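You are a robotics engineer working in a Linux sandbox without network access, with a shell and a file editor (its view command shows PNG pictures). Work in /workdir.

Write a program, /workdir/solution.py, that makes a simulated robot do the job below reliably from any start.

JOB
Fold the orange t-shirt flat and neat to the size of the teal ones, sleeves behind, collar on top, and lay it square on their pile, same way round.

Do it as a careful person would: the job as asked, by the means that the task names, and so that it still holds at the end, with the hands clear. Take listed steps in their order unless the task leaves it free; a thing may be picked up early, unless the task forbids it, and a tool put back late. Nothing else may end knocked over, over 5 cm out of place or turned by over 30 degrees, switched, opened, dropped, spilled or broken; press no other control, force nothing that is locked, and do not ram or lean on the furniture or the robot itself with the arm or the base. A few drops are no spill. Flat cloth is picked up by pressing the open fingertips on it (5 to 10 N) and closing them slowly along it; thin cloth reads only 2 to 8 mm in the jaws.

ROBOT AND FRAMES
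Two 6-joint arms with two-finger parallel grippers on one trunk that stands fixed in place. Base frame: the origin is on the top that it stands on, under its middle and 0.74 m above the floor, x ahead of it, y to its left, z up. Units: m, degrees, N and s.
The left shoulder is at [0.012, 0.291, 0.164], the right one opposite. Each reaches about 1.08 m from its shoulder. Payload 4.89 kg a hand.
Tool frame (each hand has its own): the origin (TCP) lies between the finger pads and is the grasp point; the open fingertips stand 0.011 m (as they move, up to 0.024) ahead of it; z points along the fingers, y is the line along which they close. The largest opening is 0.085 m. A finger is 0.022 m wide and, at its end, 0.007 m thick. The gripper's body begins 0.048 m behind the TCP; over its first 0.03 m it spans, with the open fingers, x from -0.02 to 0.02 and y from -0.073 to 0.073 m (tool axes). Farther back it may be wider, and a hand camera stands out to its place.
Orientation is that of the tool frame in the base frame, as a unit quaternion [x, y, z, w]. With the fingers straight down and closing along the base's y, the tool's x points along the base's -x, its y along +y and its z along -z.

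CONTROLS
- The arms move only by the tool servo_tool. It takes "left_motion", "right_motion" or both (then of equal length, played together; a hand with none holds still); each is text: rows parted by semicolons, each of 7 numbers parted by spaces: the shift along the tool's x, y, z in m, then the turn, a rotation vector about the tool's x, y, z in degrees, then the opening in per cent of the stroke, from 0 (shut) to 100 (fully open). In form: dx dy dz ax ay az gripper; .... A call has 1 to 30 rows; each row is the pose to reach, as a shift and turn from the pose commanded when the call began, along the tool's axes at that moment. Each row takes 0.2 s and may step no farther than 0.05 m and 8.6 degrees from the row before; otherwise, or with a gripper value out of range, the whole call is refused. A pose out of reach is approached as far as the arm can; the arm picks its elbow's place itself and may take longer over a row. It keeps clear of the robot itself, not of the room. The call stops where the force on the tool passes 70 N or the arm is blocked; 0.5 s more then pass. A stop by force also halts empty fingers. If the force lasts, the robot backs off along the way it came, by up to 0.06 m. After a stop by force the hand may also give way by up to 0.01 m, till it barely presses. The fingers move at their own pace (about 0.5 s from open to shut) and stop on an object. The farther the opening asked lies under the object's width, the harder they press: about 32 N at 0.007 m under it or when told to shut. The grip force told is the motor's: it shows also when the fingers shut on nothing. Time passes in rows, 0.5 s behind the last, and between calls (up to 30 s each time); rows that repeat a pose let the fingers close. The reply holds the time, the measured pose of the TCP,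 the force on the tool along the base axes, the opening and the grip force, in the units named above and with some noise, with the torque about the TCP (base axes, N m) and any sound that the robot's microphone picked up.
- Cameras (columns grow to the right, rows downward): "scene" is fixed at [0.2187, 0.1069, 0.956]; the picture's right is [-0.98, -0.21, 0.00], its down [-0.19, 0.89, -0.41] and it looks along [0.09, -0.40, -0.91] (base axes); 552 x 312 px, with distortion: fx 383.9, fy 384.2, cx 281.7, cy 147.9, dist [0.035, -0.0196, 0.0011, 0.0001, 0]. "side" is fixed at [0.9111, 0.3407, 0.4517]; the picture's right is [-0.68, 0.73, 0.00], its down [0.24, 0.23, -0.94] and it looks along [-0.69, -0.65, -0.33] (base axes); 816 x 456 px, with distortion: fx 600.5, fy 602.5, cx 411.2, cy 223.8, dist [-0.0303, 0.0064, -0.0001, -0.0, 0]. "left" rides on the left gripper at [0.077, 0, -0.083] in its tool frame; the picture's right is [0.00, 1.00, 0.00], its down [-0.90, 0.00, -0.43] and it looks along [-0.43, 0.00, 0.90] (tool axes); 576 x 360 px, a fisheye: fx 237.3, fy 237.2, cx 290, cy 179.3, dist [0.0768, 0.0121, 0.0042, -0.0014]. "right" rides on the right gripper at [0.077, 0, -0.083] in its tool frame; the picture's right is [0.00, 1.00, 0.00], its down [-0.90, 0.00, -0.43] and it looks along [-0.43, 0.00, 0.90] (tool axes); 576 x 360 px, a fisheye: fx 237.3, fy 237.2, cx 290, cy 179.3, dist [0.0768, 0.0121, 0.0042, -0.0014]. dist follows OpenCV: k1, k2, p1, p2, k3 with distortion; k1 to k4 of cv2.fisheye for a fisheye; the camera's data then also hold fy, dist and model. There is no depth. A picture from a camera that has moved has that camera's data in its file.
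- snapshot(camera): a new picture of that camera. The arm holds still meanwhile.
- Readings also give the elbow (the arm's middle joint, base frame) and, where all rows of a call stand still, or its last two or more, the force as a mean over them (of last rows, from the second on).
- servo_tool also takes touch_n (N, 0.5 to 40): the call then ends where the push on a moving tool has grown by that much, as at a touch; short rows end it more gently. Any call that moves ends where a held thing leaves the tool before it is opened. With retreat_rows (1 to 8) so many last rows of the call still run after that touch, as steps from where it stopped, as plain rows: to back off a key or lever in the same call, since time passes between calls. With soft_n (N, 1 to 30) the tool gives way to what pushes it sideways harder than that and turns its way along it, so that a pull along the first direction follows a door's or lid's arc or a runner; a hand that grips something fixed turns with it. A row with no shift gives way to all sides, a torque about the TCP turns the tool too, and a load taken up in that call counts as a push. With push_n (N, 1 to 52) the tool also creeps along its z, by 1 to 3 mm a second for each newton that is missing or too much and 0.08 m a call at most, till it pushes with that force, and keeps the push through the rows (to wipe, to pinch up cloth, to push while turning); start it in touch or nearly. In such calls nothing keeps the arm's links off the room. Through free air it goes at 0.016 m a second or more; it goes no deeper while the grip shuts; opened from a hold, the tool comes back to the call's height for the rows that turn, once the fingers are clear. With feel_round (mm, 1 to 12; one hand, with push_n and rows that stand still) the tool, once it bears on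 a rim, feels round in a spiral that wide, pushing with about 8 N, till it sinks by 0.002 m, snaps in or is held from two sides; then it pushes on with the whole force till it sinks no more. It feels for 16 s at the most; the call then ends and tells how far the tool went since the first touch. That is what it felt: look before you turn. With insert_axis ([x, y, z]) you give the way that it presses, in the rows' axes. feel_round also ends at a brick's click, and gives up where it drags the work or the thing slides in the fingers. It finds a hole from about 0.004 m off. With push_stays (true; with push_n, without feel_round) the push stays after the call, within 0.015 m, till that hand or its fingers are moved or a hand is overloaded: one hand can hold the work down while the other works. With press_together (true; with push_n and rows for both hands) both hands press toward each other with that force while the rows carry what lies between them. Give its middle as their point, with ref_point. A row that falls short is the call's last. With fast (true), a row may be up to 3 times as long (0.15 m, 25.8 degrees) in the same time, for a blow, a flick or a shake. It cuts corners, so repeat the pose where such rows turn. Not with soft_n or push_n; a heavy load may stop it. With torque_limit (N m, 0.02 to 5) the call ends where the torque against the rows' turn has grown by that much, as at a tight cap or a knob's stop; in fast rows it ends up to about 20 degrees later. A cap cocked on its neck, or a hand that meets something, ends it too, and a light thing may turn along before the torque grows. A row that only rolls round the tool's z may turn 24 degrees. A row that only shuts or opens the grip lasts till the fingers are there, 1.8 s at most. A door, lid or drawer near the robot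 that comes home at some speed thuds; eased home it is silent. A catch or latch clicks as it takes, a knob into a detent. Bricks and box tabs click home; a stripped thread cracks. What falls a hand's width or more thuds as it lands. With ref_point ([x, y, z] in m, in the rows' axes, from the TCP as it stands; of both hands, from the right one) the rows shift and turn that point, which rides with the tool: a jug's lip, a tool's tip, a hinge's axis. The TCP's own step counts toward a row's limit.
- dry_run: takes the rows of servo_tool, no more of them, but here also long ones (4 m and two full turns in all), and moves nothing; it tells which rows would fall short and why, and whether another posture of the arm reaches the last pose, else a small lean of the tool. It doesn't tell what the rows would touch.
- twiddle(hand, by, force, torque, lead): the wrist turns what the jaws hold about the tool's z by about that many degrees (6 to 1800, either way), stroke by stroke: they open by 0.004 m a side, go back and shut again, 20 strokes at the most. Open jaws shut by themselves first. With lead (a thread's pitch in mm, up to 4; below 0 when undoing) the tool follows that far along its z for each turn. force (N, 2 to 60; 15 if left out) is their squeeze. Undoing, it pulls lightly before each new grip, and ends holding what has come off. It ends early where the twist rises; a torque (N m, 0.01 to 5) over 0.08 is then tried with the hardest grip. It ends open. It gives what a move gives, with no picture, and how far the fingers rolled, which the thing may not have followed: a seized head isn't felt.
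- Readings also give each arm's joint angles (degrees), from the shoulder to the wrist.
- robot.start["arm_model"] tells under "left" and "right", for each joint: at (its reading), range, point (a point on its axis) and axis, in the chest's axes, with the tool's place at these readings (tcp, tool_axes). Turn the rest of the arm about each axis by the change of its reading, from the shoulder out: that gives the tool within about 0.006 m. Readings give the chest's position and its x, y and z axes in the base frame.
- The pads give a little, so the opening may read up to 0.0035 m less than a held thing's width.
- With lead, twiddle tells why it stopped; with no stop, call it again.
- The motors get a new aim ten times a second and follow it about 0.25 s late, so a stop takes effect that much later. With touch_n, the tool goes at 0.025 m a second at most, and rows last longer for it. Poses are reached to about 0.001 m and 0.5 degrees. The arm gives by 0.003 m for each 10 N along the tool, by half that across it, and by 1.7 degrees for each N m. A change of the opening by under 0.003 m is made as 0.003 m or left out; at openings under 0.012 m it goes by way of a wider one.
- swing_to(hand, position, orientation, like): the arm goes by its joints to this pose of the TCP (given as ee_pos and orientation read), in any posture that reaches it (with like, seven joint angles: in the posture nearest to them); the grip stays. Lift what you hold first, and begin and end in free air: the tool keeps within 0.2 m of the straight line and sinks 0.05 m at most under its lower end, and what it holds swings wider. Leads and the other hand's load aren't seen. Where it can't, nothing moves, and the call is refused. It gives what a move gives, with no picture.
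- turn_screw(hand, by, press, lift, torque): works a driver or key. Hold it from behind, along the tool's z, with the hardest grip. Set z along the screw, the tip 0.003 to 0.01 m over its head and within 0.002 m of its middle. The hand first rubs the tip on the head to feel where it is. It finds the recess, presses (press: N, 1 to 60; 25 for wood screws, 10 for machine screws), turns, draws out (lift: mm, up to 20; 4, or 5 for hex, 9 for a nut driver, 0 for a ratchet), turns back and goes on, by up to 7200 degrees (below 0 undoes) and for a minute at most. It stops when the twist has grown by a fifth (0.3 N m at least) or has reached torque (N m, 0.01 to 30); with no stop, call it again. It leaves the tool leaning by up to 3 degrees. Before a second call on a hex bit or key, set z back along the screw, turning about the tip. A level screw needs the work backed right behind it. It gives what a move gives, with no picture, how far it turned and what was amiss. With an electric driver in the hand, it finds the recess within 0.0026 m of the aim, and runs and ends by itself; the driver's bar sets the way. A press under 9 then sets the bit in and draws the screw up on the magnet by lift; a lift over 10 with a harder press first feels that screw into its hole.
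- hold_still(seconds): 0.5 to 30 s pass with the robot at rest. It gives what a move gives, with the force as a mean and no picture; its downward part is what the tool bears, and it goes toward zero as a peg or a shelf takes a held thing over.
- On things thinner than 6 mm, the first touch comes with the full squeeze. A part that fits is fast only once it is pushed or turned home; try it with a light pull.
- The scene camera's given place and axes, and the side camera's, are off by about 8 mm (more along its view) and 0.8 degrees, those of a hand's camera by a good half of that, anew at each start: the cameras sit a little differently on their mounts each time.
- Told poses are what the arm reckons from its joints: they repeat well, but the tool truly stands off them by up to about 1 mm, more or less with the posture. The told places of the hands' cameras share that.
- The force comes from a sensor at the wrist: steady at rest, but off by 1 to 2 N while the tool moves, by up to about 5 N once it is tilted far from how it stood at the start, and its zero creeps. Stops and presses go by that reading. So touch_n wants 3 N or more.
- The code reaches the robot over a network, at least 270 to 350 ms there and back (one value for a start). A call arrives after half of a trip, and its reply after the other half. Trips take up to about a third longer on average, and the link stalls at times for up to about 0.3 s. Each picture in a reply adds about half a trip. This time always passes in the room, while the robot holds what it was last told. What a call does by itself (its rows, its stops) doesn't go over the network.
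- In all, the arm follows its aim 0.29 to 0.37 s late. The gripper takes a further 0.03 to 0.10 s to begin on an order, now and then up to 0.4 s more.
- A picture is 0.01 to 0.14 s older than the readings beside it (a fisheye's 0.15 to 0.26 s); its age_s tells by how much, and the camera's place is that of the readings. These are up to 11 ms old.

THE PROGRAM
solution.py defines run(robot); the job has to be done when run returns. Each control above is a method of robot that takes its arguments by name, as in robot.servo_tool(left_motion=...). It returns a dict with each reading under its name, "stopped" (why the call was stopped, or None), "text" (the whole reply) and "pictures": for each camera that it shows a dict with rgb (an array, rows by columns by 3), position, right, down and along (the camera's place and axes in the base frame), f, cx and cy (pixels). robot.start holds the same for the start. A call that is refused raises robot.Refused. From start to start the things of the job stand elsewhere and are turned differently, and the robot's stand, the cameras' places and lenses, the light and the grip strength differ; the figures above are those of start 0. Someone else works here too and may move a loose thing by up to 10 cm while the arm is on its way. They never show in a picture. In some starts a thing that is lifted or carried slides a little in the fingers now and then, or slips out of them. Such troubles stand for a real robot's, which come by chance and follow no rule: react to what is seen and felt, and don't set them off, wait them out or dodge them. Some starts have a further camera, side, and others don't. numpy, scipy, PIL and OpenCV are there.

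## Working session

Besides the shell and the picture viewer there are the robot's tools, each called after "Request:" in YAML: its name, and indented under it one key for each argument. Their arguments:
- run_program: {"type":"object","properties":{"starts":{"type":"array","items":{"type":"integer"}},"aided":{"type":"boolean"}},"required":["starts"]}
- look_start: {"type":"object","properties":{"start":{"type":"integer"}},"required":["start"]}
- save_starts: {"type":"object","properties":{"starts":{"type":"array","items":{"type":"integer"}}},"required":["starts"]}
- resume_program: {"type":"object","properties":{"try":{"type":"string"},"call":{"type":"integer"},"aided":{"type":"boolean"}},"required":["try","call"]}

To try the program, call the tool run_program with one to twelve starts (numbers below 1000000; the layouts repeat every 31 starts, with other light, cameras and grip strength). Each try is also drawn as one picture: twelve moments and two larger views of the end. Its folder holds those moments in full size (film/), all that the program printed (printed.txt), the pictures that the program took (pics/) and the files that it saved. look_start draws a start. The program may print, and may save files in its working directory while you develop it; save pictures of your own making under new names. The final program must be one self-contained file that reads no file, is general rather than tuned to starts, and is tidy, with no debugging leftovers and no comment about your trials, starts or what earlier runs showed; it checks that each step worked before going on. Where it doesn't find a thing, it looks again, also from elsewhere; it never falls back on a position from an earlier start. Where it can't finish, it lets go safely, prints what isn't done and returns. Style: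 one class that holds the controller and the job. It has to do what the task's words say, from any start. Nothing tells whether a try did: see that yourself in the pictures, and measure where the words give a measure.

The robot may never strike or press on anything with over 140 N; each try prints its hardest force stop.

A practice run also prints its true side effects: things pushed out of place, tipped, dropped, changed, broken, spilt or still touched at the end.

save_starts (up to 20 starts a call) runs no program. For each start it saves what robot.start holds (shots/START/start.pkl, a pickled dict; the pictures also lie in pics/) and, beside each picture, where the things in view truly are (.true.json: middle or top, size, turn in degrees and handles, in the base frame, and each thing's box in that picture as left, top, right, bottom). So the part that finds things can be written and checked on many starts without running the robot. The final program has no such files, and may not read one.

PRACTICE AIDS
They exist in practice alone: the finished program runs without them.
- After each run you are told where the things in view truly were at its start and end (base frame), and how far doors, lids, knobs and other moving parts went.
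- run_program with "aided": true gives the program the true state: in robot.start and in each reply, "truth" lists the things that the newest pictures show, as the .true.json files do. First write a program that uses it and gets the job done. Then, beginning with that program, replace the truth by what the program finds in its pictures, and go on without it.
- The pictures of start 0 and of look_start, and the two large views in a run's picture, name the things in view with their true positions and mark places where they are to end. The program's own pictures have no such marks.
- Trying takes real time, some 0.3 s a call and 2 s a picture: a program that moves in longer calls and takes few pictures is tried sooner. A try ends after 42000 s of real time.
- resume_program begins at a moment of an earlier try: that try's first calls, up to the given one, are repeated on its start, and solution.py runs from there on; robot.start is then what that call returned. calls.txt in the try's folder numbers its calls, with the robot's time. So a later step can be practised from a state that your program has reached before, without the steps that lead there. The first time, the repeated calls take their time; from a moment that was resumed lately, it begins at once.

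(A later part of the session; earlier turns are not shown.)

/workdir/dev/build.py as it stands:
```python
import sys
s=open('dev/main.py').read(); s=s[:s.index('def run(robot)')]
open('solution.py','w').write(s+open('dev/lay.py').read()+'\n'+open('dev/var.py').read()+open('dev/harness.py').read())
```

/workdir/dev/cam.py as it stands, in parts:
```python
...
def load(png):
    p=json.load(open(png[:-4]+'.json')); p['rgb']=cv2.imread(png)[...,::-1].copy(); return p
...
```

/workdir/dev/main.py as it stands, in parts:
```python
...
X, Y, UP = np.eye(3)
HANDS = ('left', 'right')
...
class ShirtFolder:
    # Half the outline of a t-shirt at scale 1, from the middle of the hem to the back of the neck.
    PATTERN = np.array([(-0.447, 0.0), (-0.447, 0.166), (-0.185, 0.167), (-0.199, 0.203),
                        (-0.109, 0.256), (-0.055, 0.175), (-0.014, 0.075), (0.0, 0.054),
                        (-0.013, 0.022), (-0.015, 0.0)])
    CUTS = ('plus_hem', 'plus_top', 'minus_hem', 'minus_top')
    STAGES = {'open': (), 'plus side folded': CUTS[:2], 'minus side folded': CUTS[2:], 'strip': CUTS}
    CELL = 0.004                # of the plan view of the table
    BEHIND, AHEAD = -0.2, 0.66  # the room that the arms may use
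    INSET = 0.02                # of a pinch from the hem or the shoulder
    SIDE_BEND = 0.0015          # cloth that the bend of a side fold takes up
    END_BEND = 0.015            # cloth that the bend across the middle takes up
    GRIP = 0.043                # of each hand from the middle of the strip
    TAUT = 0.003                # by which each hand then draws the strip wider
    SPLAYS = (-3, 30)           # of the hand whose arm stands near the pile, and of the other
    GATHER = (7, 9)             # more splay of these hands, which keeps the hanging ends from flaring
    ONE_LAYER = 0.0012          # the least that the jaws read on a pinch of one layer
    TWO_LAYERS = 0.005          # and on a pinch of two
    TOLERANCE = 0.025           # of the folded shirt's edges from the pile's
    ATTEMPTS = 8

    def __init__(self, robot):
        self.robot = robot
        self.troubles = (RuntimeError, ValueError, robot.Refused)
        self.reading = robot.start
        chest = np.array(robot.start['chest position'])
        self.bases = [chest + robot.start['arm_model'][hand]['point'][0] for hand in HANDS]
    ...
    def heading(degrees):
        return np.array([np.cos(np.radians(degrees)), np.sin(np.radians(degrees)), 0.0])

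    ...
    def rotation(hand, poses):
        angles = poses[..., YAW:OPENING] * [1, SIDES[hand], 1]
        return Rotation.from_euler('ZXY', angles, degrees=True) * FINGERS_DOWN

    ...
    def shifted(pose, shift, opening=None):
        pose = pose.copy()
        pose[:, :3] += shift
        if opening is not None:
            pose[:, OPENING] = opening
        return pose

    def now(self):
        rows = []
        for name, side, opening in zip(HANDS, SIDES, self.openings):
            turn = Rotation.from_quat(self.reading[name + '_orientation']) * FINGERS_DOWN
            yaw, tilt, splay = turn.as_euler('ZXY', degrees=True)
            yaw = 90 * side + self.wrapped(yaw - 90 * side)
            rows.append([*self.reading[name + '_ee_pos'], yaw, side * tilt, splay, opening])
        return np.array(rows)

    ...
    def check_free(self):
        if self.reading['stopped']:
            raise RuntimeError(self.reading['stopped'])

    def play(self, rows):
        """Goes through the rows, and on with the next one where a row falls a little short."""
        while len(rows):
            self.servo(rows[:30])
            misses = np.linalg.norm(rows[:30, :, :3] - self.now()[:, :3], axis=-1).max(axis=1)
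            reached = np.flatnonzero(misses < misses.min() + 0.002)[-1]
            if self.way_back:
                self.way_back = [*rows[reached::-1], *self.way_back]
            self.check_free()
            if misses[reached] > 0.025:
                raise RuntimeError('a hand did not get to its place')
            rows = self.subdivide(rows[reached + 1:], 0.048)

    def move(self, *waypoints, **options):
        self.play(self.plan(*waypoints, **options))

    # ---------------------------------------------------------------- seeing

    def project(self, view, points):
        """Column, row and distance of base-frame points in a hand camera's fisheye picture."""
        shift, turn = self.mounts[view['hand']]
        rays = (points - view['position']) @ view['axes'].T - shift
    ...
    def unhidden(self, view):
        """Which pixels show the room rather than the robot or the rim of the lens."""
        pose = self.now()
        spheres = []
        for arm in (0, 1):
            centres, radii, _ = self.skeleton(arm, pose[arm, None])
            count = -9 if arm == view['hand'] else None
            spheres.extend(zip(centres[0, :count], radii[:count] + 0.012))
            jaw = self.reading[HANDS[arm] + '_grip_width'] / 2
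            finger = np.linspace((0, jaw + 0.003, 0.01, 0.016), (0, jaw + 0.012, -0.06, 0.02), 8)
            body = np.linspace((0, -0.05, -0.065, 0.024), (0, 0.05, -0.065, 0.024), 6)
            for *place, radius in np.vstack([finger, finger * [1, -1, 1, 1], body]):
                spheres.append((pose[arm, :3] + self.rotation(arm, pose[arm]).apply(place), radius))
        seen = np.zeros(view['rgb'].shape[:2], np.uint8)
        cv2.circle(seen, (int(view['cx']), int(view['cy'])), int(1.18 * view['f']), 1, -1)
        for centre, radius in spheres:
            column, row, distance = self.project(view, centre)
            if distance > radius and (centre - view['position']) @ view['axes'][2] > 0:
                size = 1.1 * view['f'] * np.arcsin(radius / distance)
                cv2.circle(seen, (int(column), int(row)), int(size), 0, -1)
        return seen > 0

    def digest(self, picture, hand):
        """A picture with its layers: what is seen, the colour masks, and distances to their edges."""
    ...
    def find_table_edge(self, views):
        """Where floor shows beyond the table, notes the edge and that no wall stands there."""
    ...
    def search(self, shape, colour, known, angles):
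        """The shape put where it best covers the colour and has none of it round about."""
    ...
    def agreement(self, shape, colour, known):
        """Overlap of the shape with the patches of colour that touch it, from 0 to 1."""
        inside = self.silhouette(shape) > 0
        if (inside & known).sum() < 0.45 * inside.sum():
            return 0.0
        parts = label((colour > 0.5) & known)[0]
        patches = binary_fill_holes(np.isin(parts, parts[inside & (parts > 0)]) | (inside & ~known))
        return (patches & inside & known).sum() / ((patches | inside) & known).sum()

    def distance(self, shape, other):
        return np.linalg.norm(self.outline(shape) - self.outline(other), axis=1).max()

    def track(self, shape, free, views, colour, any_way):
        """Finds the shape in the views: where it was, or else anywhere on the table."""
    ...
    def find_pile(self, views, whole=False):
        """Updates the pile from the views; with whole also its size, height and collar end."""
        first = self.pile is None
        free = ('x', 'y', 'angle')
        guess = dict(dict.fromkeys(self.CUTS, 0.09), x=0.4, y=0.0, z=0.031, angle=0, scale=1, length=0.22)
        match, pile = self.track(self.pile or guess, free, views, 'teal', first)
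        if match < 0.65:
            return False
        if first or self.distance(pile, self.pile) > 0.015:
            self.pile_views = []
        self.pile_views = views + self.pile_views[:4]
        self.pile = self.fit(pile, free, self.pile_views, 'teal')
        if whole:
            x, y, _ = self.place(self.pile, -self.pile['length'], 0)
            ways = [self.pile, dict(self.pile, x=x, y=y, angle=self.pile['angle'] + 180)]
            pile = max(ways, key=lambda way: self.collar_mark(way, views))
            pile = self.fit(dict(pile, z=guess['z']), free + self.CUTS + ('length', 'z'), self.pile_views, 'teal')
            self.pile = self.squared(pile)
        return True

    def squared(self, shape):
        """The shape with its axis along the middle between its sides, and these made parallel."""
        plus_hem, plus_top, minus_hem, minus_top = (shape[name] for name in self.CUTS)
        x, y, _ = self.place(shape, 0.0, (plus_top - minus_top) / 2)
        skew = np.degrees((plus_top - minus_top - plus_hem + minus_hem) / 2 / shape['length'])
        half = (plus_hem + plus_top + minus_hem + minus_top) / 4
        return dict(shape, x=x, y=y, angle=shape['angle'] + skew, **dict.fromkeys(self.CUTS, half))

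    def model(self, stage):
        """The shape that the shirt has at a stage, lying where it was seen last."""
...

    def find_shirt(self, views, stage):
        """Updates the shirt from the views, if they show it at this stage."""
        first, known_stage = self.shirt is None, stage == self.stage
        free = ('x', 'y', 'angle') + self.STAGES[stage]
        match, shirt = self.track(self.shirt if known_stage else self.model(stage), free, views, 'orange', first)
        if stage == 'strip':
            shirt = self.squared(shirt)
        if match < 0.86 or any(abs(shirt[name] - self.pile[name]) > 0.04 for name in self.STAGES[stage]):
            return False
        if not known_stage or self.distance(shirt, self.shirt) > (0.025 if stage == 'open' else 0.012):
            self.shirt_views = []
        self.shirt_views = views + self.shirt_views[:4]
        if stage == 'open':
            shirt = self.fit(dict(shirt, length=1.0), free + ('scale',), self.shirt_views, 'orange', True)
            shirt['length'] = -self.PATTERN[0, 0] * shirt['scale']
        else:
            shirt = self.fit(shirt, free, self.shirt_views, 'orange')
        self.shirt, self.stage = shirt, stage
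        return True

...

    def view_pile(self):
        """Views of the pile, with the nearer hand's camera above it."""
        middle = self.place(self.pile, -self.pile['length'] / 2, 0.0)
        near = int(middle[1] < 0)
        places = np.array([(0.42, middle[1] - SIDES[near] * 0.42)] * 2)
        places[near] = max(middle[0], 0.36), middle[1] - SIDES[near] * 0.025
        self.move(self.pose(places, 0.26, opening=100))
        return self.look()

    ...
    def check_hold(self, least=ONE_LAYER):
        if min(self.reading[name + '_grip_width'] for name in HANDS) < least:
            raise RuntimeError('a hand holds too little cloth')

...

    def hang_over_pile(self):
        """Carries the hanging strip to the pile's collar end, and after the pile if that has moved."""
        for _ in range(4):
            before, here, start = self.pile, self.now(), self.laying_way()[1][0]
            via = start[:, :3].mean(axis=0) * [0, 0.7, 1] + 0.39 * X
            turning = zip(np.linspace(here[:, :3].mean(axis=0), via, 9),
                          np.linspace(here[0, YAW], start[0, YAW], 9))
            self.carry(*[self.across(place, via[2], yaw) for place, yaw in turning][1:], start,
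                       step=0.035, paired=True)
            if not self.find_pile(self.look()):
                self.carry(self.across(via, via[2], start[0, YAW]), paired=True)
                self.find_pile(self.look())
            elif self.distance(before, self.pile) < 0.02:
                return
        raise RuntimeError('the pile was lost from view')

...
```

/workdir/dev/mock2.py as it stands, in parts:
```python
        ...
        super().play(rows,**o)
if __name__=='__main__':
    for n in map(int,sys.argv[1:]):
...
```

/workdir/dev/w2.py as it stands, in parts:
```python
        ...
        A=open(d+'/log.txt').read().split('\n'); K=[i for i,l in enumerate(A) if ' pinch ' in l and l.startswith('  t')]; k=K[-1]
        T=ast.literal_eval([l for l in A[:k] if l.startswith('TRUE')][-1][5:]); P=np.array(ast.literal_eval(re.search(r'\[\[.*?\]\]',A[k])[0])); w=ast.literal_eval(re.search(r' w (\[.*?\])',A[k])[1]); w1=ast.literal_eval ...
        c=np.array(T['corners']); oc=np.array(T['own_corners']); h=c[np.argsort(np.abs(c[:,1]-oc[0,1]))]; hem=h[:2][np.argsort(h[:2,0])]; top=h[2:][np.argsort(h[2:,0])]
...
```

```bash
cd /workdir && for d in runs/02[3456]_start*; do echo -n "$(basename $d) "; grep -E "^  t" $d/log.txt | awk '{print $2, $0}' | python3 -c "
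import sys,re
L=[(l.split()[0],eval(re.search(r' w (\[.*?\])',l)[1]),eval(re.search(r' F (\[.*\])',l)[1])) for l in sys.stdin]
out=[]
for a,b in zip(L,L[1:]):
    if a[0]=='pinch' and b[0]!='pinch' and max(a[1])<0.03: out.append('%4.1f %4.1f>%4.1f %4.1f (%3.1f %3.1f)'%(*[1000*x for x in a[1]+b[1]],a[2][0][2],a[2][1][2]))
print(' | '.join(out))
"; done
```

```text
023_start86688 
024_start77500  3.3  3.3> 3.7  3.3 (6.4 5.3) |  5.9  4.1> 3.7  4.1 (6.6 9.6) |  8.1  7.8> 7.8  6.7 (8.5 10.8)
024_start78666  6.7  3.5> 3.5  3.5 (11.7 8.6) |  3.2  3.2> 3.2  3.2 (2.3 2.0) |  8.1  7.2> 7.5  6.7 (9.1 7.6)
024_start79808  6.0  3.7> 3.7  3.7 (7.4 5.4) |  4.8  3.2> 4.4  3.2 (5.3 2.5) |  7.6  8.0> 6.9  7.6 (8.3 11.1)
024_start80946  5.7  4.7> 5.2  4.7 (7.5 5.7) |  5.2  3.1> 4.7  3.1 (2.1 2.7) |  8.1  8.3> 7.5  8.1 (9.9 10.5)
024_start82103  4.4  4.8> 4.4  4.4 (7.0 9.3) |  4.4  4.0> 4.0  4.0 (2.1 2.5) |  8.4  8.0> 7.2  7.2 (9.6 8.5)
024_start83252  3.2  5.1> 3.2  3.5 (3.5 2.9) |  3.2  3.5> 2.9  3.5 (4.6 2.2) |  7.7  8.0> 6.7  7.7 (8.0 10.8)
024_start84390  4.8  4.4> 4.8  4.8 (3.3 2.6) |  4.8  4.4> 4.4  4.4 (2.0 2.4) |  7.9  7.3> 7.3  6.4 (8.2 11.4)
024_start85530  6.8  3.6> 3.6  3.6 (8.3 7.2) |  3.2  5.6> 3.2  3.6 (11.3 2.8) |  8.0  8.3> 7.1  8.0 (9.3 8.5)
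024_start86688  5.0  3.2> 5.0  3.2 (5.3 7.6) |  5.0  4.7> 3.2  4.7 (7.4 7.2) |  7.9  7.2> 7.6  6.8 (8.8 10.2)
024_start87841  5.2  4.8> 5.2  4.8 (7.2 7.2) |  5.2  4.8> 3.6  4.8 (1.8 3.6) |  8.4  8.0> 7.6  6.8 (9.4 8.7)
024_start88972  4.0  4.8> 4.0  4.8 (2.8 3.2) |  4.4  4.0> 4.4  2.4 (4.3 3.4) |  8.0  7.2> 7.2  7.2 (9.1 8.6)
024_start90121  4.8  4.5> 4.8  4.5 (5.4 3.5) |  4.8  3.8> 4.8  3.5 (4.4 5.8) |  7.7  7.7> 7.7  7.7 (11.1 9.4)
025_start101039  4.3  4.9> 4.9  3.5 (7.8 8.8) |  4.9  4.3> 4.3  4.1 (3.1 6.4) |  7.2  7.2> 7.2  6.4 (8.8 11.4)
025_start102192  5.5  3.2> 3.9  3.7 (8.2 5.9) |  3.2  3.9> 3.2  3.9 (12.8 6.0) |  8.7  8.0> 8.0  7.6 (9.3 9.6)
025_start103330  3.6  3.3> 3.3  3.3 (8.0 20.0) |  3.6  4.8> 3.3  3.3 (7.6 6.2) |  8.4  8.4> 7.2  7.2 (9.3 10.2)
025_start104476  3.0  3.4> 3.0  3.4 (4.8 15.9) |  3.4  3.0> 3.0  2.7 (5.6 5.2) |  7.6  7.2> 7.6  6.8 (10.3 9.7)
025_start105628  3.2  3.6> 3.2  3.6 (5.7 10.8) |  3.2  3.2> 3.2  3.2 (3.1 6.5) |  8.3  8.6> 7.9  7.9 (9.6 10.8)
025_start93000  5.2  5.6> 5.2  3.6 (7.0 5.8) |  6.5  5.9> 3.2  4.3 (6.0 5.9) |  7.2  5.6> 7.2  5.6 (9.9 8.9)
025_start94166  3.6  4.9> 3.6  3.2 (6.1 7.9) |  4.3  4.9> 4.3  4.9 (3.9 7.8) |  7.9  7.2> 7.9  6.8 (9.7 11.0)
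025_start95294  5.7  5.7> 3.6  3.6 (7.0 5.7) |  6.3  5.7> 3.6  4.0 (5.5 7.0) |  8.4  6.7> 7.1  6.3 (9.3 10.6)
025_start96460  6.8  3.6> 3.6  3.6 (7.1 6.7) |  6.4  6.8> 3.2  4.4 (4.9 6.2) |  8.4  8.4> 7.6  7.2 (9.1 8.8)
025_start97602  6.0  3.2> 3.6  3.2 (7.5 8.1) |  6.0  3.6> 3.6  3.2 (6.0 7.9) |  8.0  8.4> 7.2  8.4 (9.3 9.4)
025_start98750  6.9  3.6> 3.6  3.6 (5.8 6.5) |  6.0  3.6> 3.3  3.6 (8.3 5.5) |  7.2  8.4> 7.2  8.1 (9.3 9.8)
025_start99891  3.2  3.2> 3.2  3.2 (13.4 4.8) |  4.4  4.4> 3.2  4.4 (6.7 9.7) |  8.4  6.3> 7.6  6.3 (7.8 10.0)
026_start108501  4.0  5.3>42.8 42.0 (5.0 6.7) |  4.0  4.5> 4.0  4.7 (7.6 6.0) |  4.7  4.7> 4.5  4.7 (6.2 6.6) |  8.0  7.5> 7.3  6.7 (7.3 9.4)
026_start109650  6.4  3.6> 3.6  3.6 (7.1 6.7) |  6.4  6.4>42.3 42.3 (7.0 6.4) |  3.9  5.3> 3.6  5.3 (1.9 3.5) |  8.1  8.7> 7.6  8.4 (8.5 12.4)
026_start110807  6.2  3.9> 3.9  3.5 (3.9 4.1) |  3.9  3.5> 3.9  3.5 (6.6 6.4) |  7.0  7.0> 7.0  7.0 (9.0 11.4) |  7.0  8.2> 7.0  7.4 (9.6 11.1)
026_start111953  4.8  4.0> 4.8  4.0 (8.9 7.3) |  4.3  4.0> 4.0  4.0 (2.0 4.0) |  7.2  6.5> 7.2  6.5 (9.0 10.2)
026_start113095  5.8  3.2> 3.2  3.2 (7.3 6.6)
026_start114244  4.9  5.2> 4.9  4.9 (5.8 8.6) |  5.2  4.3> 4.9  4.3 (3.7 5.2) |  7.9  6.8> 7.2  6.5 (8.6 8.1)
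026_start115384  3.2  6.4> 3.2  4.0 (6.1 7.2) |  3.6  6.4> 3.6  3.6 (6.6 7.0) |  8.0  8.8> 7.2  7.6 (10.6 8.3)
026_start116533  4.4  3.1> 4.4  3.1 (5.0 5.8) |  4.4  4.4> 4.7  2.9 (14.6 10.8) |  8.1  8.1> 7.5  7.3 (10.3 9.0)
026_start117682  3.2  5.1> 3.2  5.1 (3.8 7.6) |  5.5  4.4> 3.6  2.9 (9.5 6.3) |  8.0  8.0> 6.8  7.2 (11.3 9.0)
026_start118842  4.3  4.3> 4.3  4.3 (4.8 13.2) |  4.0  4.9> 4.0  4.9 (5.7 21.2) |  7.9  6.8> 7.6  6.8 (8.8 10.0)
026_start119975  6.8  5.6> 4.0  3.7 (6.9 7.6) |  7.1  3.7> 0.0  3.7 (5.1 2.7) |  8.1  5.6> 7.1  3.7 (8.4 10.7)
026_start121135  4.4  4.0> 4.8  4.0 (8.2 7.4) |  4.4  4.8> 4.0  4.8 (6.1 5.7) |  7.3  6.8> 6.8  6.8 (9.9 10.4)
```

```bash
cd /workdir && cp dev/main.py dev/main_v26.py && grep -h "^SHIRT strip" runs/02[456]_start*/log.txt | python3 -c "
import sys,re,ast,numpy as np
A=[ast.literal_eval(re.search(r'\{.*\}',l)[0]) for l in sys.stdin]
h=np.array([(a['plus_hem']+a['plus_top']+a['minus_hem']+a['minus_top'])/4 for a in A]); print(np.round(np.sort(h),3))"
grep -h -B1 "^SHIRT" runs/02[45]_start*/log.txt | grep match | awk '{print $3,$4}' | sort | awk '{a[$1]=a[$1]" "$2} END{for(k in a) print k, substr(a[k],1,120)}'
grep -h "^PILEFIT" runs/02[456]_start*/log.txt | grep -o " w0\.[0-9]*" | sort | uniq -c
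python3 - <<'E'
s=open('dev/main.py').read()
def rep(a,b):
    global s
    assert s.count(a)==1,a
    s=s.replace(a,b)
rep('''        return (patches & inside & known).sum() / ((patches | inside) & known).sum()
''','''        return (patches & inside & known).sum() / ((patches | inside) & known).sum()
''')
rep('''        if (inside & known).sum() < 0.45 * inside.sum():''','''        if (inside & known).sum() <= 0.45 * inside.sum():''')
rep('''    def find_shirt(self, views, stage):
        """Updates the shirt from the views, if they show it at this stage."""
        first, known_stage = self.shirt is None, stage == self.stage
        free = ('x', 'y', 'angle') + self.STAGES[stage]
        match, shirt = self.track(self.shirt if known_stage else self.model(stage), free, views, 'orange', first)
        if stage == 'strip':
            shirt = self.squared(shirt)
        if match < 0.86 or any(abs(shirt[name] - self.pile[name]) > 0.04 for name in self.STAGES[stage]):
            return False
        if not known_stage or self.distance(shirt, self.shirt) > (0.025 if stage == 'open' else 0.012):
            self.shirt_views = []
        self.shirt_views = views + self.shirt_views[:4]
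''','''    def match_shirt(self, views, stage):
        """How well the views show the shirt at this stage, with its folds about where they belong."""
        guess, cuts = self.shirt if stage == self.stage else self.model(stage), self.STAGES[stage]
        match, shirt = self.track(guess, self.PLACE + cuts, views, 'orange', self.shirt is None)
        shirt, leeway = (self.squared(shirt), 0.018) if stage == 'strip' else (shirt, 0.06)
        return match * all(abs(shirt[name] - self.pile[name]) < leeway for name in cuts), shirt, stage

    def find_shirt(self, views, *stages):
        """Updates the shirt from the views, if they show it at one of these stages."""
        match, shirt, stage = max((self.match_shirt(views, stage) for stage in stages), key=lambda f: f[0])
        if match < 0.86:
            return False
        if stage != self.stage or self.distance(shirt, self.shirt) > (0.025 if stage == 'open' else 0.012):
            self.shirt_views = []
        self.shirt_views = views + self.shirt_views[:4]
        free = self.PLACE + self.STAGES[stage]
''')
rep('''    CUTS = ('plus_hem',''','''    PLACE = ('x', 'y', 'angle')
    CUTS = ('plus_hem',''')
rep('''        first = self.pile is None
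        free = ('x', 'y', 'angle')
''','''        first, free = self.pile is None, self.PLACE
''')
rep('''        self.check_free()
        self.check_hold()
        self.way_back = [self.shifted(self.now(), 0.003 * UP)]

''','''        self.check_free()
        self.squeeze()
        self.way_back = [self.now()]

    def squeeze(self):
        """Eases the fingertips off the table, where they may stall, till both jaws press hard."""
        for _ in range(3):
            self.move(*[self.shifted(self.now(), 0.003 * UP)] * 3)
            if min(self.reading[name + '_grasp_force'] for name in HANDS) > self.FIRM:
                return self.check_hold()
        raise RuntimeError('a hand does not close firmly')

''')
rep('''    TOLERANCE = 0.025 ''','''    FIRM = 12                   # the least grip force of a pinch
    TOLERANCE = 0.025 ''')
open('dev/main.py','w').write(s)
E
grep -n "return '\|expected" dev/main.py
```

```text
[0.077 0.078 0.078 0.079 0.079 0.079 0.079 0.079 0.079 0.08  0.08  0.081
 0.081 0.081 0.081 0.082 0.082 0.082 0.082 0.082 0.082 0.082 0.082 0.082
 0.082 0.082 0.083 0.083 0.083 0.083 0.083 0.083 0.083 0.083 0.083 0.083
 0.084 0.084 0.084 0.084 0.084 0.084 0.084 0.084 0.084 0.084 0.084 0.084
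 0.084 0.084 0.084 0.084 0.085 0.085 0.085 0.085 0.085 0.086 0.086 0.086
 0.086 0.086 0.086 0.086 0.086 0.086 0.086 0.087 0.087 0.087 0.087 0.087
 0.088 0.088 0.088 0.089 0.09  0.094 0.094 0.11  0.116]
3  0.929 0.941 0.944 0.949 0.952 0.953 0.953 0.954 0.955 0.955 0.958 0.958 0.959 0.959 0.962 0.962 0.962 0.963 0.963 0.963
5  0.961 0.963 0.963 0.963 0.964 0.965 0.966 0.966 0.966 0.966 0.967 0.968 0.968 0.968 0.969 0.970 0.970 0.970 0.970 0.971
7  0.876 0.888 0.936 0.938 0.941 0.943 0.944 0.944 0.944 0.946 0.947 0.947 0.947 0.948 0.948 0.948 0.949 0.949 0.950 0.950
      1  w0.176
      3  w0.177
      1  w0.178
      6  w0.179
      6  w0.180
      7  w0.181
     13  w0.182
     20  w0.183
      9  w0.184
      8  w0.185
      4  w0.186
      2  w0.187
657:        return 'plus side folded' if side > 0 else 'minus side folded'
686:        return 'strip'
793:    def recognise(self, expected):
794:        """Looks at the shirt, also from elsewhere, till it shows the expected stage or another."""
799:            if any(self.find_shirt(views, stage) for stage in dict.fromkeys((expected, *self.STAGES))):
827:                expected = steps[self.stage]()
831:                expected = self.stage
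834:            self.recognise(expected)
```

```bash
cd /workdir && for d in runs/02[456]_start*; do echo "$(basename $d) $(grep 'match orange' $d/log.txt | awk '{printf "%s:%s ", $3,$4}') | $(grep 'match teal' $d/log.txt | awk '{printf "%s ", $4}')"; done
```

```text
024_start77500 3:0.967 3:0.972 5:0.975 5:0.966 7:0.956 7:0.952  | 0.943 0.941 0.938 0.943 0.942 0.944 
024_start78666 3:0.952 3:0.979 5:0.972 5:0.963 7:0.959 7:0.950  | 0.949 0.941 0.941 0.941 0.942 0.941 
024_start79808 3:0.969 3:0.975 5:0.974 5:0.970 7:0.951 7:0.941  | 0.944 0.937 0.938 0.947 0.945 0.948 
024_start80946 3:0.967 3:0.969 5:0.979 5:0.961 7:0.944 7:0.947  | 0.000 0.918 0.938 0.938 0.925 0.926 0.939 
024_start82103 3:0.959 3:0.965 5:0.974 5:0.970 7:0.951 7:0.938  | 0.942 0.924 0.924 0.944 0.942 0.934 
024_start83252 3:0.944 3:0.976 5:0.976 5:0.968 7:0.957 7:0.944  | 0.956 0.948 0.946 0.946 0.946 0.938 
024_start84390 3:0.962 3:0.967 5:0.981 5:0.973 7:0.962 7:0.951  | 0.927 0.931 0.932 0.939 0.939 0.936 
024_start85530 3:0.979 3:0.973 5:0.971 5:0.966 7:0.956 7:0.947  | 0.952 0.944 0.944 0.943 0.943 0.941 
024_start86688 3:0.967 3:0.982 5:0.980 5:0.977 7:0.957 7:0.952  | 0.945 0.943 0.945 0.935 0.935 0.945 
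024_start87841 3:0.958 3:0.972 5:0.973 5:0.974 7:0.952 7:0.950  | 0.000 0.938 0.936 0.936 0.942 0.942 0.934 
024_start88972 3:0.949 3:0.976 5:0.975 5:0.971 7:0.944 7:0.946 7:0.949 7:0.948  | 0.960 0.943 0.943 0.934 0.932 0.939 0.939 0.933 
024_start90121 3:0.962 3:0.977 5:0.980 5:0.970 7:0.956 7:0.951  | 0.956 0.932 0.930 0.950 0.949 0.931 
025_start101039 3:0.954 3:0.963 5:0.973 5:0.965 7:0.951 7:0.954  | 0.924 0.906 0.906 0.939 0.935 0.925 
025_start102192 3:0.971 3:0.977 5:0.979 5:0.971 7:0.958 7:0.946  | 0.956 0.949 0.948 0.943 0.943 0.939 
025_start103330 3:0.941 3:0.970 5:0.969 5:0.963 7:0.876 7:0.949  | 0.939 0.917 0.915 0.939 0.939 0.925 
025_start104476 3:0.962 3:0.971 5:0.976 5:0.970 7:0.962 7:0.958  | 0.956 0.935 0.935 0.947 0.946 0.943 
025_start105628 3:0.953 3:0.963 5:0.974 5:0.966 7:0.954 7:0.943  | 0.957 0.934 0.934 0.939 0.938 0.913 
025_start93000 3:0.959 3:0.968 5:0.968 5:0.963 7:0.953 7:0.957  | 0.932 0.917 0.917 0.946 0.943 0.904 
025_start94166 3:0.955 3:0.984 5:0.973 5:0.964 7:0.956 7:0.947  | 0.954 0.935 0.935 0.930 0.930 0.923 
025_start95294 3:0.963 3:0.975 5:0.979 5:0.967 7:0.950 7:0.952  | 0.958 0.948 0.948 0.944 0.944 0.920 
025_start96460 3:0.955 3:0.976 5:0.981 5:0.975 7:0.957 7:0.955  | 0.948 0.939 0.939 0.940 0.940 0.924 
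025_start97602 3:0.966 3:0.977 5:0.972 5:0.966 7:0.888 7:0.948  | 0.947 0.943 0.943 0.940 0.941 0.943 
025_start98750 3:0.958 3:0.965 5:0.981 5:0.968 7:0.948 7:0.936  | 0.954 0.931 0.932 0.947 0.944 0.924 
025_start99891 3:0.929 3:0.953 5:0.974 5:0.973 7:0.954 7:0.958  | 0.896 0.885 0.885 0.947 0.947 0.922 
026_start108501 3:0.956 3:0.975 3:0.931 3:0.928 5:0.986 5:0.972 7:0.966 7:0.920  | 0.947 0.944 0.943 0.945 0.943 0.917 
026_start109650 3:0.939 3:0.978 5:0.980 5:0.974 5:0.962 5:0.964 7:0.958 7:0.945  | 0.964 0.948 0.947 0.936 0.936 0.931 
026_start110807 3:0.959 3:0.969 5:0.974 5:0.970 7:0.958 7:0.945 7:0.915 7:0.915  | 0.957 0.931 0.931 0.944 0.943 0.942 0.942 0.931 
026_start111953 3:0.935 3:0.970 5:0.968 5:0.965 7:0.953 7:0.944 7:0.335 3:0.228 5:0.238 5:0.277 7:0.358 3:0.157 5:0.320 5:0.193 7:0.328 3:0.294 5:0.339 5:0.403 7:0.286 3:0.208 5:0.314 5:0.175 7:0.442 3:0.309 5:0.000 5:0.242 7:0.331 3:0.161 5:0.337 5:0.186  | 0.945 0.939 0.939 0.950 0.950 
026_start113095 3:0.959 3:0.976 3:0.504 5:0.797 5:0.734 7:0.793 3:0.436 5:0.760 5:0.693 7:0.773 3:0.618 5:0.836 5:0.783 7:0.907 7:0.790 7:0.787 3:0.576 5:0.792 5:0.705 7:0.774 3:0.441 5:0.787 5:0.698 7:0.909 7:0.789 7:0.788 3:0.568 5:0.790 5:0.697 7:0.769 3:0.437 5:0.781 5:0.694 7:0.909 7:0.790 7:0.790 3:0.575 5:0.794 5:0.707 7:0.773 3:0.437 5:0.785 5:0.696 7:0.905 7:0.790 7:0.782 3:0.570 5:0.785 5:0.703 7:0.774 3:0.439 5:0.790 5:0.697 7:0.904 7:0.789 7:0.786 3:0.575 5:0.788 5:0.707 7:0.773 3:0.438 5:0.785 5:0.696 7:0.912 7:0.782 7:0.781 3:0.580 5:0.792 5:0.692 7:0.755 3:0.436 5:0.761 5:0.691 7:0.913 7:0.788 7:0.787 3:0.571 5:0.791 5:0.703 7:0.775 3:0.438 5:0.786 5:0.695 7:0.908  | 0.948 0.937 0.937 0.945 0.945 0.939 0.939 0.941 0.941 0.940 0.940 0.941 0.944 0.941 0.941 0.944 0.942 
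026_start114244 3:0.961 3:0.970 5:0.969 5:0.961 5:0.856 3:0.490 5:0.710 7:0.924 7:0.936  | 0.909 0.910 0.911 0.945 0.945 0.932 
026_start115384 3:0.961 3:0.974 5:0.974 5:0.967 7:0.947 7:0.959  | 0.963 0.938 0.939 0.945 0.946 0.934 
026_start116533 3:0.940 3:0.978 5:0.975 5:0.965 7:0.967 7:0.948  | 0.958 0.938 0.939 0.951 0.951 0.934 
026_start117682 3:0.941 3:0.978 5:0.977 5:0.970 7:0.956 7:0.942  | 0.961 0.946 0.946 0.937 0.937 0.930 
026_start118842 3:0.956 3:0.978 5:0.970 5:0.965 7:0.955 7:0.947  | 0.942 0.940 0.940 0.939 0.939 0.911 
026_start119975 3:0.954 3:0.959 5:0.984 5:0.976 5:0.934 3:0.615 5:0.800 7:0.869 7:0.885  | 0.000 0.939 0.935 0.935 0.941 0.941 0.922 
026_start121135 3:0.963 3:0.974 5:0.974 5:0.969 7:0.949 7:0.955  | 0.000 0.950 0.941 0.942 0.934 0.934 0.931 
```

```bash
cd /workdir && for n in 103330 97602; do grep -n -A2 -B3 "match orange 7" runs/025_start$n/log.txt | cut -c1-330 | head -16; ls runs/025_start$n/pics/*.png | xargs -n1 basename | tr '\n' ' '; echo; done; cat dev/cam.py | head -30
```

```text
36-  t60.1 release [[0.29, 0.112, 0.091, 88.51, -44.672, 0.002], [0.291, -0.273, 0.091, -90.937, -9.88, -11.809]] w [0.0183, 0.0183] F [[-0.7, 0.2, 0.3], [-0.7, 0.6, -0.2]]
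37-  t63.0 look_along [[0.37, 0.112, 0.2, 90.324, -0.162, 0.163], [0.37, -0.273, 0.2, -90.081, 0.081, -0.081]] w [0.0852, 0.0852] F [[-0.2, -0.3, 0.0], [-0.2, -0.1, -0.2]]
38-LOOK
39:   match orange 7 0.876
40-SHIRT strip {'x': 0.403, 'y': -0.318, 'angle': -90.382, 'scale': 0.998, 'plus_hem': 0.078, 'plus_top': 0.067, 'minus_hem': 0.092, 'minus_top': 0.1, 'length': 0.446, 'z': 0.008} neck [ 0.404 -0.304]
41-TRUE {'name': 'orange t-shirt', 'centre': [0.392, -0.101, 0.008], 'corners': [[0.307, -0.29, 0.015], [0.472, -0.297, 0.003], [0.483, 0.126, 0.014], [0.314, 0.13, 0.008]], 'top_z': 0.023, 'own_corners': [[0.415, 0.131, 0.002], [0.383, 0.127, 0.001], [0.441, -0.214, 0.005], [0.308, -0.211, 0.001]], 'lies_open': 0.49, 'neck': [0
--
47-  t71.6 lay_on_pile [[0.351, 0.02, 0.206, 178.049, -0.062, -3.097], [0.437, -0.182, 0.205, -1.595, -0.642, 29.916]] w [0.0852, 0.0852] F [[0.1, 0.2, -0.4], [0.7, -1.1, -0.3]]
48-  t73.7 pinch [[0.351, -0.08, 0.116, 178.626, -0.127, 1.03], [0.436, -0.084, 0.115, -1.58, 0.307, 30.154]] w [0.0852, 0.0852] F [[0.0, 0.5, -0.3], [0.4, -1.2, -0.2]]
49-LOOK
50:   match orange 7 0.949
51-SHIRT strip {'x': 0.399, 'y': -0.31, 'angle': -88.962, 'scale': 0.998, 'plus_hem': 0.089, 'plus_top': 0.072, 'minus_hem': 0.077, 'minus_top': 0.095, 'length': 0.446, 'z': 0.008} neck [ 0.399 -0.296]
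52-TRUE {'name': 'orange t-shirt', 'centre': [0.392, -0.101, 0.008], 'corners': [[0.307, -0.29, 0.015], [0.472, -0.297, 0.003], [0.483, 0.126, 0.014], [0.314, 0.13, 0.008]], 'top_z': 0.023, 'own_corners': [[0.415, 0.131, 0.002], [0.383, 0.127, 0.001], [0.441, -0.214, 0.005], [0.308, -0.211, 0.001]], 'lies_open': 0.49, 'neck': [0
000_left.png 000_right.png 000_scene.png 000_side.png 001_left.png 002_right.png 004_left.png 006_right.png 008_left.png 009_right.png 012_left.png 013_right.png 021_left.png 022_right.png 025_left.png 026_right.png 035_left.png 036_right.png 038_left.png 039_right.png 043_left.png 044_right.png 052_left.png 053_right.png 059_left.png 060_right.png 061_side.png 063_left.png 064_right.png 
36-  t58.2 release [[0.284, 0.115, 0.091, 88.757, -44.82, -0.249], [0.283, -0.272, 0.092, -90.886, -0.192, -3.89]] w [0.0188, 0.0184] F [[-1.0, -1.4, -0.9], [1.0, -0.5, -0.5]]
37-  t60.6 look_along [[0.369, 0.114, 0.2, 89.675, -0.242, -0.244], [0.37, -0.272, 0.199, -90.324, 0.405, -0.082]] w [0.0853, 0.0853] F [[-0.2, 0.0, -0.4], [0.4, -0.3, -0.7]]
38-LOOK
39:   match orange 7 0.888
40-SHIRT strip {'x': 0.388, 'y': -0.32, 'angle': -91.8, 'scale': 1.001, 'plus_hem': 0.08, 'plus_top': 0.062, 'minus_hem': 0.09, 'minus_top': 0.103, 'length': 0.447, 'z': 0.008} neck [ 0.388 -0.306]
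41-TRUE {'name': 'orange t-shirt', 'centre': [0.381, -0.1, 0.008], 'corners': [[0.294, -0.284, 0.024], [0.448, -0.304, 0.009], [0.482, 0.123, 0.002], [0.31, 0.13, 0.012]], 'top_z': 0.025, 'own_corners': [[0.412, 0.131, 0.002], [0.371, 0.13, 0.001], [0.419, -0.216, 0.005], [0.291, -0.204, 0.001]], 'lies_open': 0.49, 'neck': [0.37
--
47-  t69.2 lay_on_pile [[0.34, 0.02, 0.205, 176.21, -0.249, -2.875], [0.426, -0.186, 0.207, -3.727, -0.19, 29.913]] w [0.0853, 0.0853] F [[0.4, 0.4, -0.3], [0.6, -0.2, -0.3]]
48-  t71.3 pinch [[0.34, -0.08, 0.117, 176.214, 0.195, 1.039], [0.426, -0.086, 0.115, -3.7, -0.075, 30.05]] w [0.0853, 0.0853] F [[-0.3, 0.3, -0.3], [1.0, -0.8, 0.0]]
49-LOOK
50:   match orange 7 0.948
51-SHIRT strip {'x': 0.385, 'y': -0.308, 'angle': -90.393, 'scale': 1.001, 'plus_hem': 0.096, 'plus_top': 0.067, 'minus_hem': 0.074, 'minus_top': 0.095, 'length': 0.447, 'z': 0.008} neck [ 0.385 -0.294]
52-TRUE {'name': 'orange t-shirt', 'centre': [0.381, -0.1, 0.008], 'corners': [[0.294, -0.284, 0.024], [0.448, -0.304, 0.009], [0.482, 0.123, 0.002], [0.31, 0.13, 0.012]], 'top_z': 0.025, 'own_corners': [[0.412, 0.131, 0.002], [0.371, 0.13, 0.001], [0.419, -0.216, 0.005], [0.291, -0.204, 0.001]], 'lies_open': 0.49, 'neck': [0.37
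000_left.png 000_right.png 000_scene.png 000_side.png 001_left.png 002_right.png 004_left.png 005_right.png 008_left.png 009_right.png 012_left.png 013_right.png 021_left.png 022_right.png 025_left.png 026_right.png 034_left.png 036_right.png 038_left.png 039_right.png 043_left.png 044_right.png 052_left.png 053_right.png 060_left.png 061_right.png 062_side.png 063_left.png 064_right.png 
import numpy as np, cv2, json, pickle, glob
def project(pic, P):
    P=np.asarray(P,float); d=P-np.asarray(pic['position'])
    x,y,z=d@np.asarray(pic['right']),d@np.asarray(pic['down']),d@np.asarray(pic['along'])
    k=np.asarray(pic['dist'])
    if pic['model']=='fisheye':
        r=np.hypot(x,y)+1e-12; t=np.arctan2(r,z); t2=t*t
        s=t*(1+t2*(k[0]+t2*(k[1]+t2*(k[2]+t2*k[3]))))/r
        a,b=x*s,y*s; ok=t<1.15
    else:
        zz=np.maximum(z,1e-3); a,b=x/zz,y/zz; r2=a*a+b*b
        s=1+r2*(k[0]+r2*(k[1]+r2*k[4]))
        a,b=a*s+2*k[2]*a*b+k[3]*(r2+2*a*a), b*s+k[2]*(r2+2*b*b)+2*k[3]*a*b
        ok=(z>0.01)&(r2<1.2)
    u=pic['f']*a+pic['cx']; v=pic['fy']*b+pic['cy']
    return np.where(ok,u,-1e4),np.where(ok,v,-1e4)
def ortho(pic,z=0.003,x0=-0.3,x1=0.8,y0=-0.8,y1=0.8,res=0.002):
    xs=np.arange(x1,x0,-res); ys=np.arange(y1,y0,-res)
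    X,Y=np.meshgrid(xs,ys,indexing='ij')
    u,v=project(pic,np.dstack([X,Y,np.full_like(X,z)]))
    return cv2.remap(pic['rgb'],u.astype(np.float32),v.astype(np.float32),cv2.INTER_LINEAR)
def load(png):
    p=json.load(open(png[:-4]+'.json')); p['rgb']=cv2.imread(png)[...,::-1].copy(); return p
def grid(im,x1=0.8,y1=0.8,res=0.002,step=0.1):
    im=im.copy()
    for x in np.arange(-1,1,step):
        r=int(round((x1-x)/res))
        if 0<=r<im.shape[0]: im[r]=im[r]*0.6+np.array([255,255,255])*0.4*(1 if abs(x)>1e-6 else 0); cv2.putText(im,'%.1f'%x,(0,r-2),0,0.35,(255,255,0),1)
    for y in np.arange(-1,1,step):
        c=int(round((y1-y)/res))
```

```bash
cd /workdir && python3 - <<'E'
import cv2,numpy as np
r=[]
for d,a,b in (('025_start103330','035_left','036_right'),('025_start97602','034_left','036_right')):
    r.append(np.hstack([cv2.imread(f'runs/{d}/pics/{k}.png') for k in (a,b)]))
cv2.imwrite('dev/b.png',np.vstack(r))
E
cat > dev/replay.py <<'E'
# replay of the vision on a logged run: prints the matches of all stages at each recognise
import sys,re,ast,pickle; sys.path.insert(0,'dev')
from cam import load,glob
from main import *
class R:
    class Refused(Exception): pass
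    start=pickle.load(open('shots/0/start.pkl','rb'))
def replay(d):
    f=ShirtFolder(R()); pics=[p for p in sorted(glob.glob(d+'/pics/*.png')) if ('left' in p or 'right' in p) and '/000_' not in p]; k=0; last=None; out=[]
    for l in open(d+'/log.txt'):
        if l.startswith('  t'):
            last=l.split()[1]; P=np.c_[np.array(ast.literal_eval(re.search(r'\[\[.*?\]\]',l)[0])),[100,100]]; w=ast.literal_eval(re.search(r' w (\[.*?\])',l)[1]); f.reading=dict(f.reading)
            for i,h in enumerate(HANDS): f.reading.update({h+'_ee_pos':P[i,:3],h+'_orientation':f.rotation(i,P[i]).as_quat(),h+'_grip_width':w[i]})
        if l.startswith('LOOK'):
            k+=2
            if last is None or last in('hang_over_pile',) or k>len(pics): continue
            V=[f.digest(load(p),i) for i,p in enumerate(pics[k-2:k])]
            if last=='survey':
                if f.ahead==f.AHEAD: f.find_table_edge(V)
                if f.shirt is None: f.find_shirt(V,'open')
                if f.pile is None: f.find_pile(V)
            elif last=='view_pile' and f.stage=='open': f.find_pile(V); f.find_pile(V,whole=True)
            elif last=='pinch': f.find_shirt(V,f.stage)
            elif last in('look_along','let_go','recognise'):
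                if f.stage=='open' and last=='look_along':
                    angle=90*np.sign(f.heading(f.shirt['angle'])[1]); f.shirt.update(x=0.485-0.092,y=P[:,1].mean()+np.sign(angle)*(abs(P[0,1]-P[1,1])/2+0.04),angle=angle)
                s=''
                for st,cuts in f.STAGES.items():
                    m,sh=f.track(f.shirt if st==f.stage else f.model(st),f.PLACE+cuts,V,'orange',False); sh=f.squared(sh) if st=='strip' else sh
                    s+=' %s %.3f %s'%(st[:2],m,[int(1000*(sh[c]-f.pile[c])) for c in cuts[:2]])
                f.find_shirt(V,*f.STAGES); out.append('%s %-10s%s -> %s'%(d[5:],last,s,f.stage))
                if len(out)>4: break
    return '\n'.join(out)
if __name__=='__main__':
    from multiprocessing import Pool
    for o in Pool(4).imap(replay,[d for a in sys.argv[1:] for d in sorted(glob.glob('runs/'+a))]): print(o)
E
nproc; OMP_NUM_THREADS=1 OPENBLAS_NUM_THREADS=1 python3 dev/replay.py '025_*' '026_*' 2>&1 | cut -c1-170
```

```text
2
025_start101039 look_along op 0.792 [] pl 0.977 [-8, 1] mi 0.868 [-8, 0] st 0.957 [47, 47] -> plus side folded
025_start101039 look_along op 0.550 [] pl 0.853 [-93, -96] mi 0.811 [-109, -19] st 0.953 [-9, -9] -> strip
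025_start102192 look_along op 0.861 [] pl 0.980 [0, 3] mi 0.871 [-2, 19] st 0.982 [59, 59] -> plus side folded
025_start102192 look_along op 0.699 [] pl 0.858 [-80, -89] mi 0.842 [-89, 10] st 0.957 [-3, -3] -> strip
025_start103330 look_along op 0.787 [] pl 0.968 [-7, 0] mi 0.856 [-7, 2] st 0.946 [45, 45] -> plus side folded
025_start103330 look_along op 0.587 [] pl 0.856 [-84, -91] mi 0.805 [-99, -19] st 0.946 [-6, -6] -> strip
025_start104476 look_along op 0.796 [] pl 0.853 [-3, 3] mi 0.975 [-3, 4] st 0.959 [53, 53] -> minus side folded
025_start104476 look_along op 0.547 [] pl 0.851 [-91, -71] mi 0.862 [-91, -88] st 0.958 [-6, -6] -> strip
025_start105628 look_along op 0.876 [] pl 0.971 [-1, 0] mi 0.868 [-3, 16] st 0.943 [42, 42] -> plus side folded
025_start105628 look_along op 0.699 [] pl 0.856 [-88, -94] mi 0.776 [-13, 0] st 0.951 [-7, -7] -> strip
025_start93000 look_along op 0.799 [] pl 0.967 [-3, 0] mi 0.859 [-6, 10] st 0.955 [51, 51] -> plus side folded
025_start93000 look_along op 0.546 [] pl 0.797 [-85, -98] mi 0.651 [-16, 7] st 0.887 [-6, -6] -> strip
025_start94166 look_along op 0.940 [] pl 0.980 [1, 5] mi 0.912 [56, 129] st 0.949 [50, 50] -> plus side folded
025_start94166 look_along op 0.777 [] pl 0.867 [-82, -96] mi 0.850 [-17, 6] st 0.965 [-5, -5] -> strip
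025_start95294 look_along op 0.817 [] pl 0.980 [3, 0] mi 0.863 [2, 11] st 0.966 [56, 56] -> plus side folded
025_start95294 look_along op 0.528 [] pl 0.794 [-93, -105] mi 0.750 [-103, -20] st 0.883 [-8, -8] -> strip
025_start96460 look_along op 0.932 [] pl 0.968 [-1, 1] mi 0.887 [52, 81] st 0.948 [48, 48] -> plus side folded
025_start96460 look_along op 0.784 [] pl 0.860 [-82, -88] mi 0.851 [-52, 0] st 0.952 [-3, -3] -> strip
025_start97602 look_along op 0.800 [] pl 0.969 [-5, 1] mi 0.858 [-6, 9] st 0.952 [48, 48] -> plus side folded
025_start97602 look_along op 0.533 [] pl 0.801 [-84, -100] mi 0.630 [-10, 14] st 0.887 [-8, -8] -> strip
025_start98750 look_along op 0.804 [] pl 0.971 [-1, -2] mi 0.865 [-3, 9] st 0.959 [53, 53] -> plus side folded
025_start98750 look_along op 0.589 [] pl 0.864 [-89, -100] mi 0.826 [-103, -34] st 0.950 [-7, -7] -> strip
025_start99891 look_along op 0.817 [] pl 0.982 [-2, 0] mi 0.863 [-4, 4] st 0.956 [47, 47] -> plus side folded
025_start99891 look_along op 0.603 [] pl 0.874 [-83, -94] mi 0.688 [7, 21] st 0.959 [-5, -5] -> strip
026_start108501 let_go     op 0.933 [] pl 0.927 [55, 55] mi 0.905 [54, 57] st 0.565 [10, 10] -> open
026_start108501 look_along op 0.877 [] pl 0.988 [11, 9] mi 0.883 [5, 63] st 0.975 [58, 58] -> plus side folded
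026_start108501 look_along op 0.702 [] pl 0.872 [-76, -89] mi 0.858 [-83, -17] st 0.970 [-4, -4] -> strip
026_start109650 look_along op 0.861 [] pl 0.977 [-1, 3] mi 0.866 [-2, 2] st 0.961 [52, 52] -> plus side folded
026_start109650 let_go     op 0.733 [] pl 0.966 [-5, -3] mi 0.819 [-19, 66] st 0.477 [-19, -19] -> plus side folded
026_start109650 look_along op 0.684 [] pl 0.866 [-80, -104] mi 0.833 [-102, -9] st 0.952 [-5, -5] -> strip
026_start110807 look_along op 0.815 [] pl 0.969 [3, 4] mi 0.862 [0, 16] st 0.958 [56, 56] -> plus side folded
026_start110807 look_along op 0.606 [] pl 0.868 [-84, -95] mi 0.653 [38, 59] st 0.955 [-6, -6] -> strip
026_start110807 let_go     op 0.655 [] pl 0.845 [-89, -106] mi 0.815 [-98, -25] st 0.921 [-9, -9] -> strip
026_start111953 look_along op 0.809 [] pl 0.974 [2, 0] mi 0.856 [-1, 23] st 0.950 [48, 48] -> plus side folded
026_start111953 look_along op 0.596 [] pl 0.864 [-82, -92] mi 0.679 [5, 31] st 0.950 [-4, -4] -> strip
026_start111953 let_go     op 0.227 [] pl 0.281 [-78, -79] mi 0.198 [136, 28] st 0.334 [-15, -15] -> strip
026_start111953 recognise  op 0.156 [] pl 0.319 [-76, -176] mi 0.191 [69, 82] st 0.370 [-4, -4] -> strip
026_start111953 recognise  op 0.295 [] pl 0.341 [-65, -198] mi 0.404 [0, 0] st 0.325 [-7, -7] -> strip
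026_start113095 let_go     op 0.507 [] pl 0.804 [-45, -114] mi 0.733 [-54, -40] st 0.798 [6, 6] -> open
026_start113095 recognise  op 0.441 [] pl 0.759 [-52, -95] mi 0.699 [-42, -75] st 0.776 [8, 8] -> open
026_start113095 recognise  op 0.641 [] pl 0.846 [-63, -91] mi 0.793 [-39, -147] st 0.942 [-11, -11] -> strip
026_start113095 let_go     op 0.565 [] pl 0.786 [-40, -137] mi 0.697 [-43, -132] st 0.785 [-10, -10] -> strip
026_start113095 recognise  op 0.447 [] pl 0.765 [-50, -97] mi 0.702 [-41, -77] st 0.775 [-9, -9] -> strip
026_start114244 look_along op 0.809 [] pl 0.978 [-2, 1] mi 0.867 [-9, 40] st 0.961 [48, 48] -> plus side folded
026_start114244 let_go     op 0.479 [] pl 0.850 [-62, -84] mi 0.702 [-85, 10] st 0.922 [2, 2] -> strip
026_start114244 let_go     op 0.484 [] pl 0.622 [88, -119] mi 0.602 [19, -51] st 0.632 [13, 13] -> strip
026_start115384 look_along op 0.796 [] pl 0.859 [0, 8] mi 0.973 [0, 3] st 0.966 [58, 58] -> minus side folded
026_start115384 look_along op 0.535 [] pl 0.802 [-95, -88] mi 0.859 [-97, -88] st 0.958 [-8, -8] -> strip
026_start116533 look_along op 0.795 [] pl 0.860 [-1, -2] mi 0.976 [-1, 4] st 0.954 [51, 51] -> minus side folded
026_start116533 look_along op 0.545 [] pl 0.824 [-100, -29] mi 0.860 [-91, -87] st 0.955 [-5, -5] -> strip
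026_start117682 look_along op 0.794 [] pl 0.853 [-1, 12] mi 0.973 [0, 6] st 0.961 [52, 52] -> minus side folded
026_start117682 look_along op 0.582 [] pl 0.850 [-86, -56] mi 0.879 [-82, -86] st 0.962 [-2, -2] -> strip
026_start118842 look_along op 0.904 [] pl 0.928 [40, -7] mi 0.898 [66, 166] st 0.952 [51, 51] -> plus side folded
026_start118842 look_along op 0.725 [] pl 0.796 [-34, -123] mi 0.783 [-19, 19] st 0.956 [-6, -6] -> strip
026_start119975 look_along op 0.810 [] pl 0.975 [0, 1] mi 0.857 [0, -2] st 0.954 [51, 51] -> plus side folded
026_start119975 let_go     op 0.624 [] pl 0.928 [15, -88] mi 0.789 [-2, 24] st 0.873 [17, 17] -> strip
026_start119975 let_go     op 0.502 [] pl 0.545 [-36, -71] mi 0.680 [-7, -114] st 0.599 [8, 8] -> strip
026_start121135 look_along op 0.814 [] pl 0.972 [-1, 4] mi 0.862 [-3, 8] st 0.969 [60, 60] -> plus side folded
026_start121135 look_along op 0.572 [] pl 0.854 [-98, -94] mi 0.820 [-109, -10] st 0.950 [-9, -9] -> strip
```

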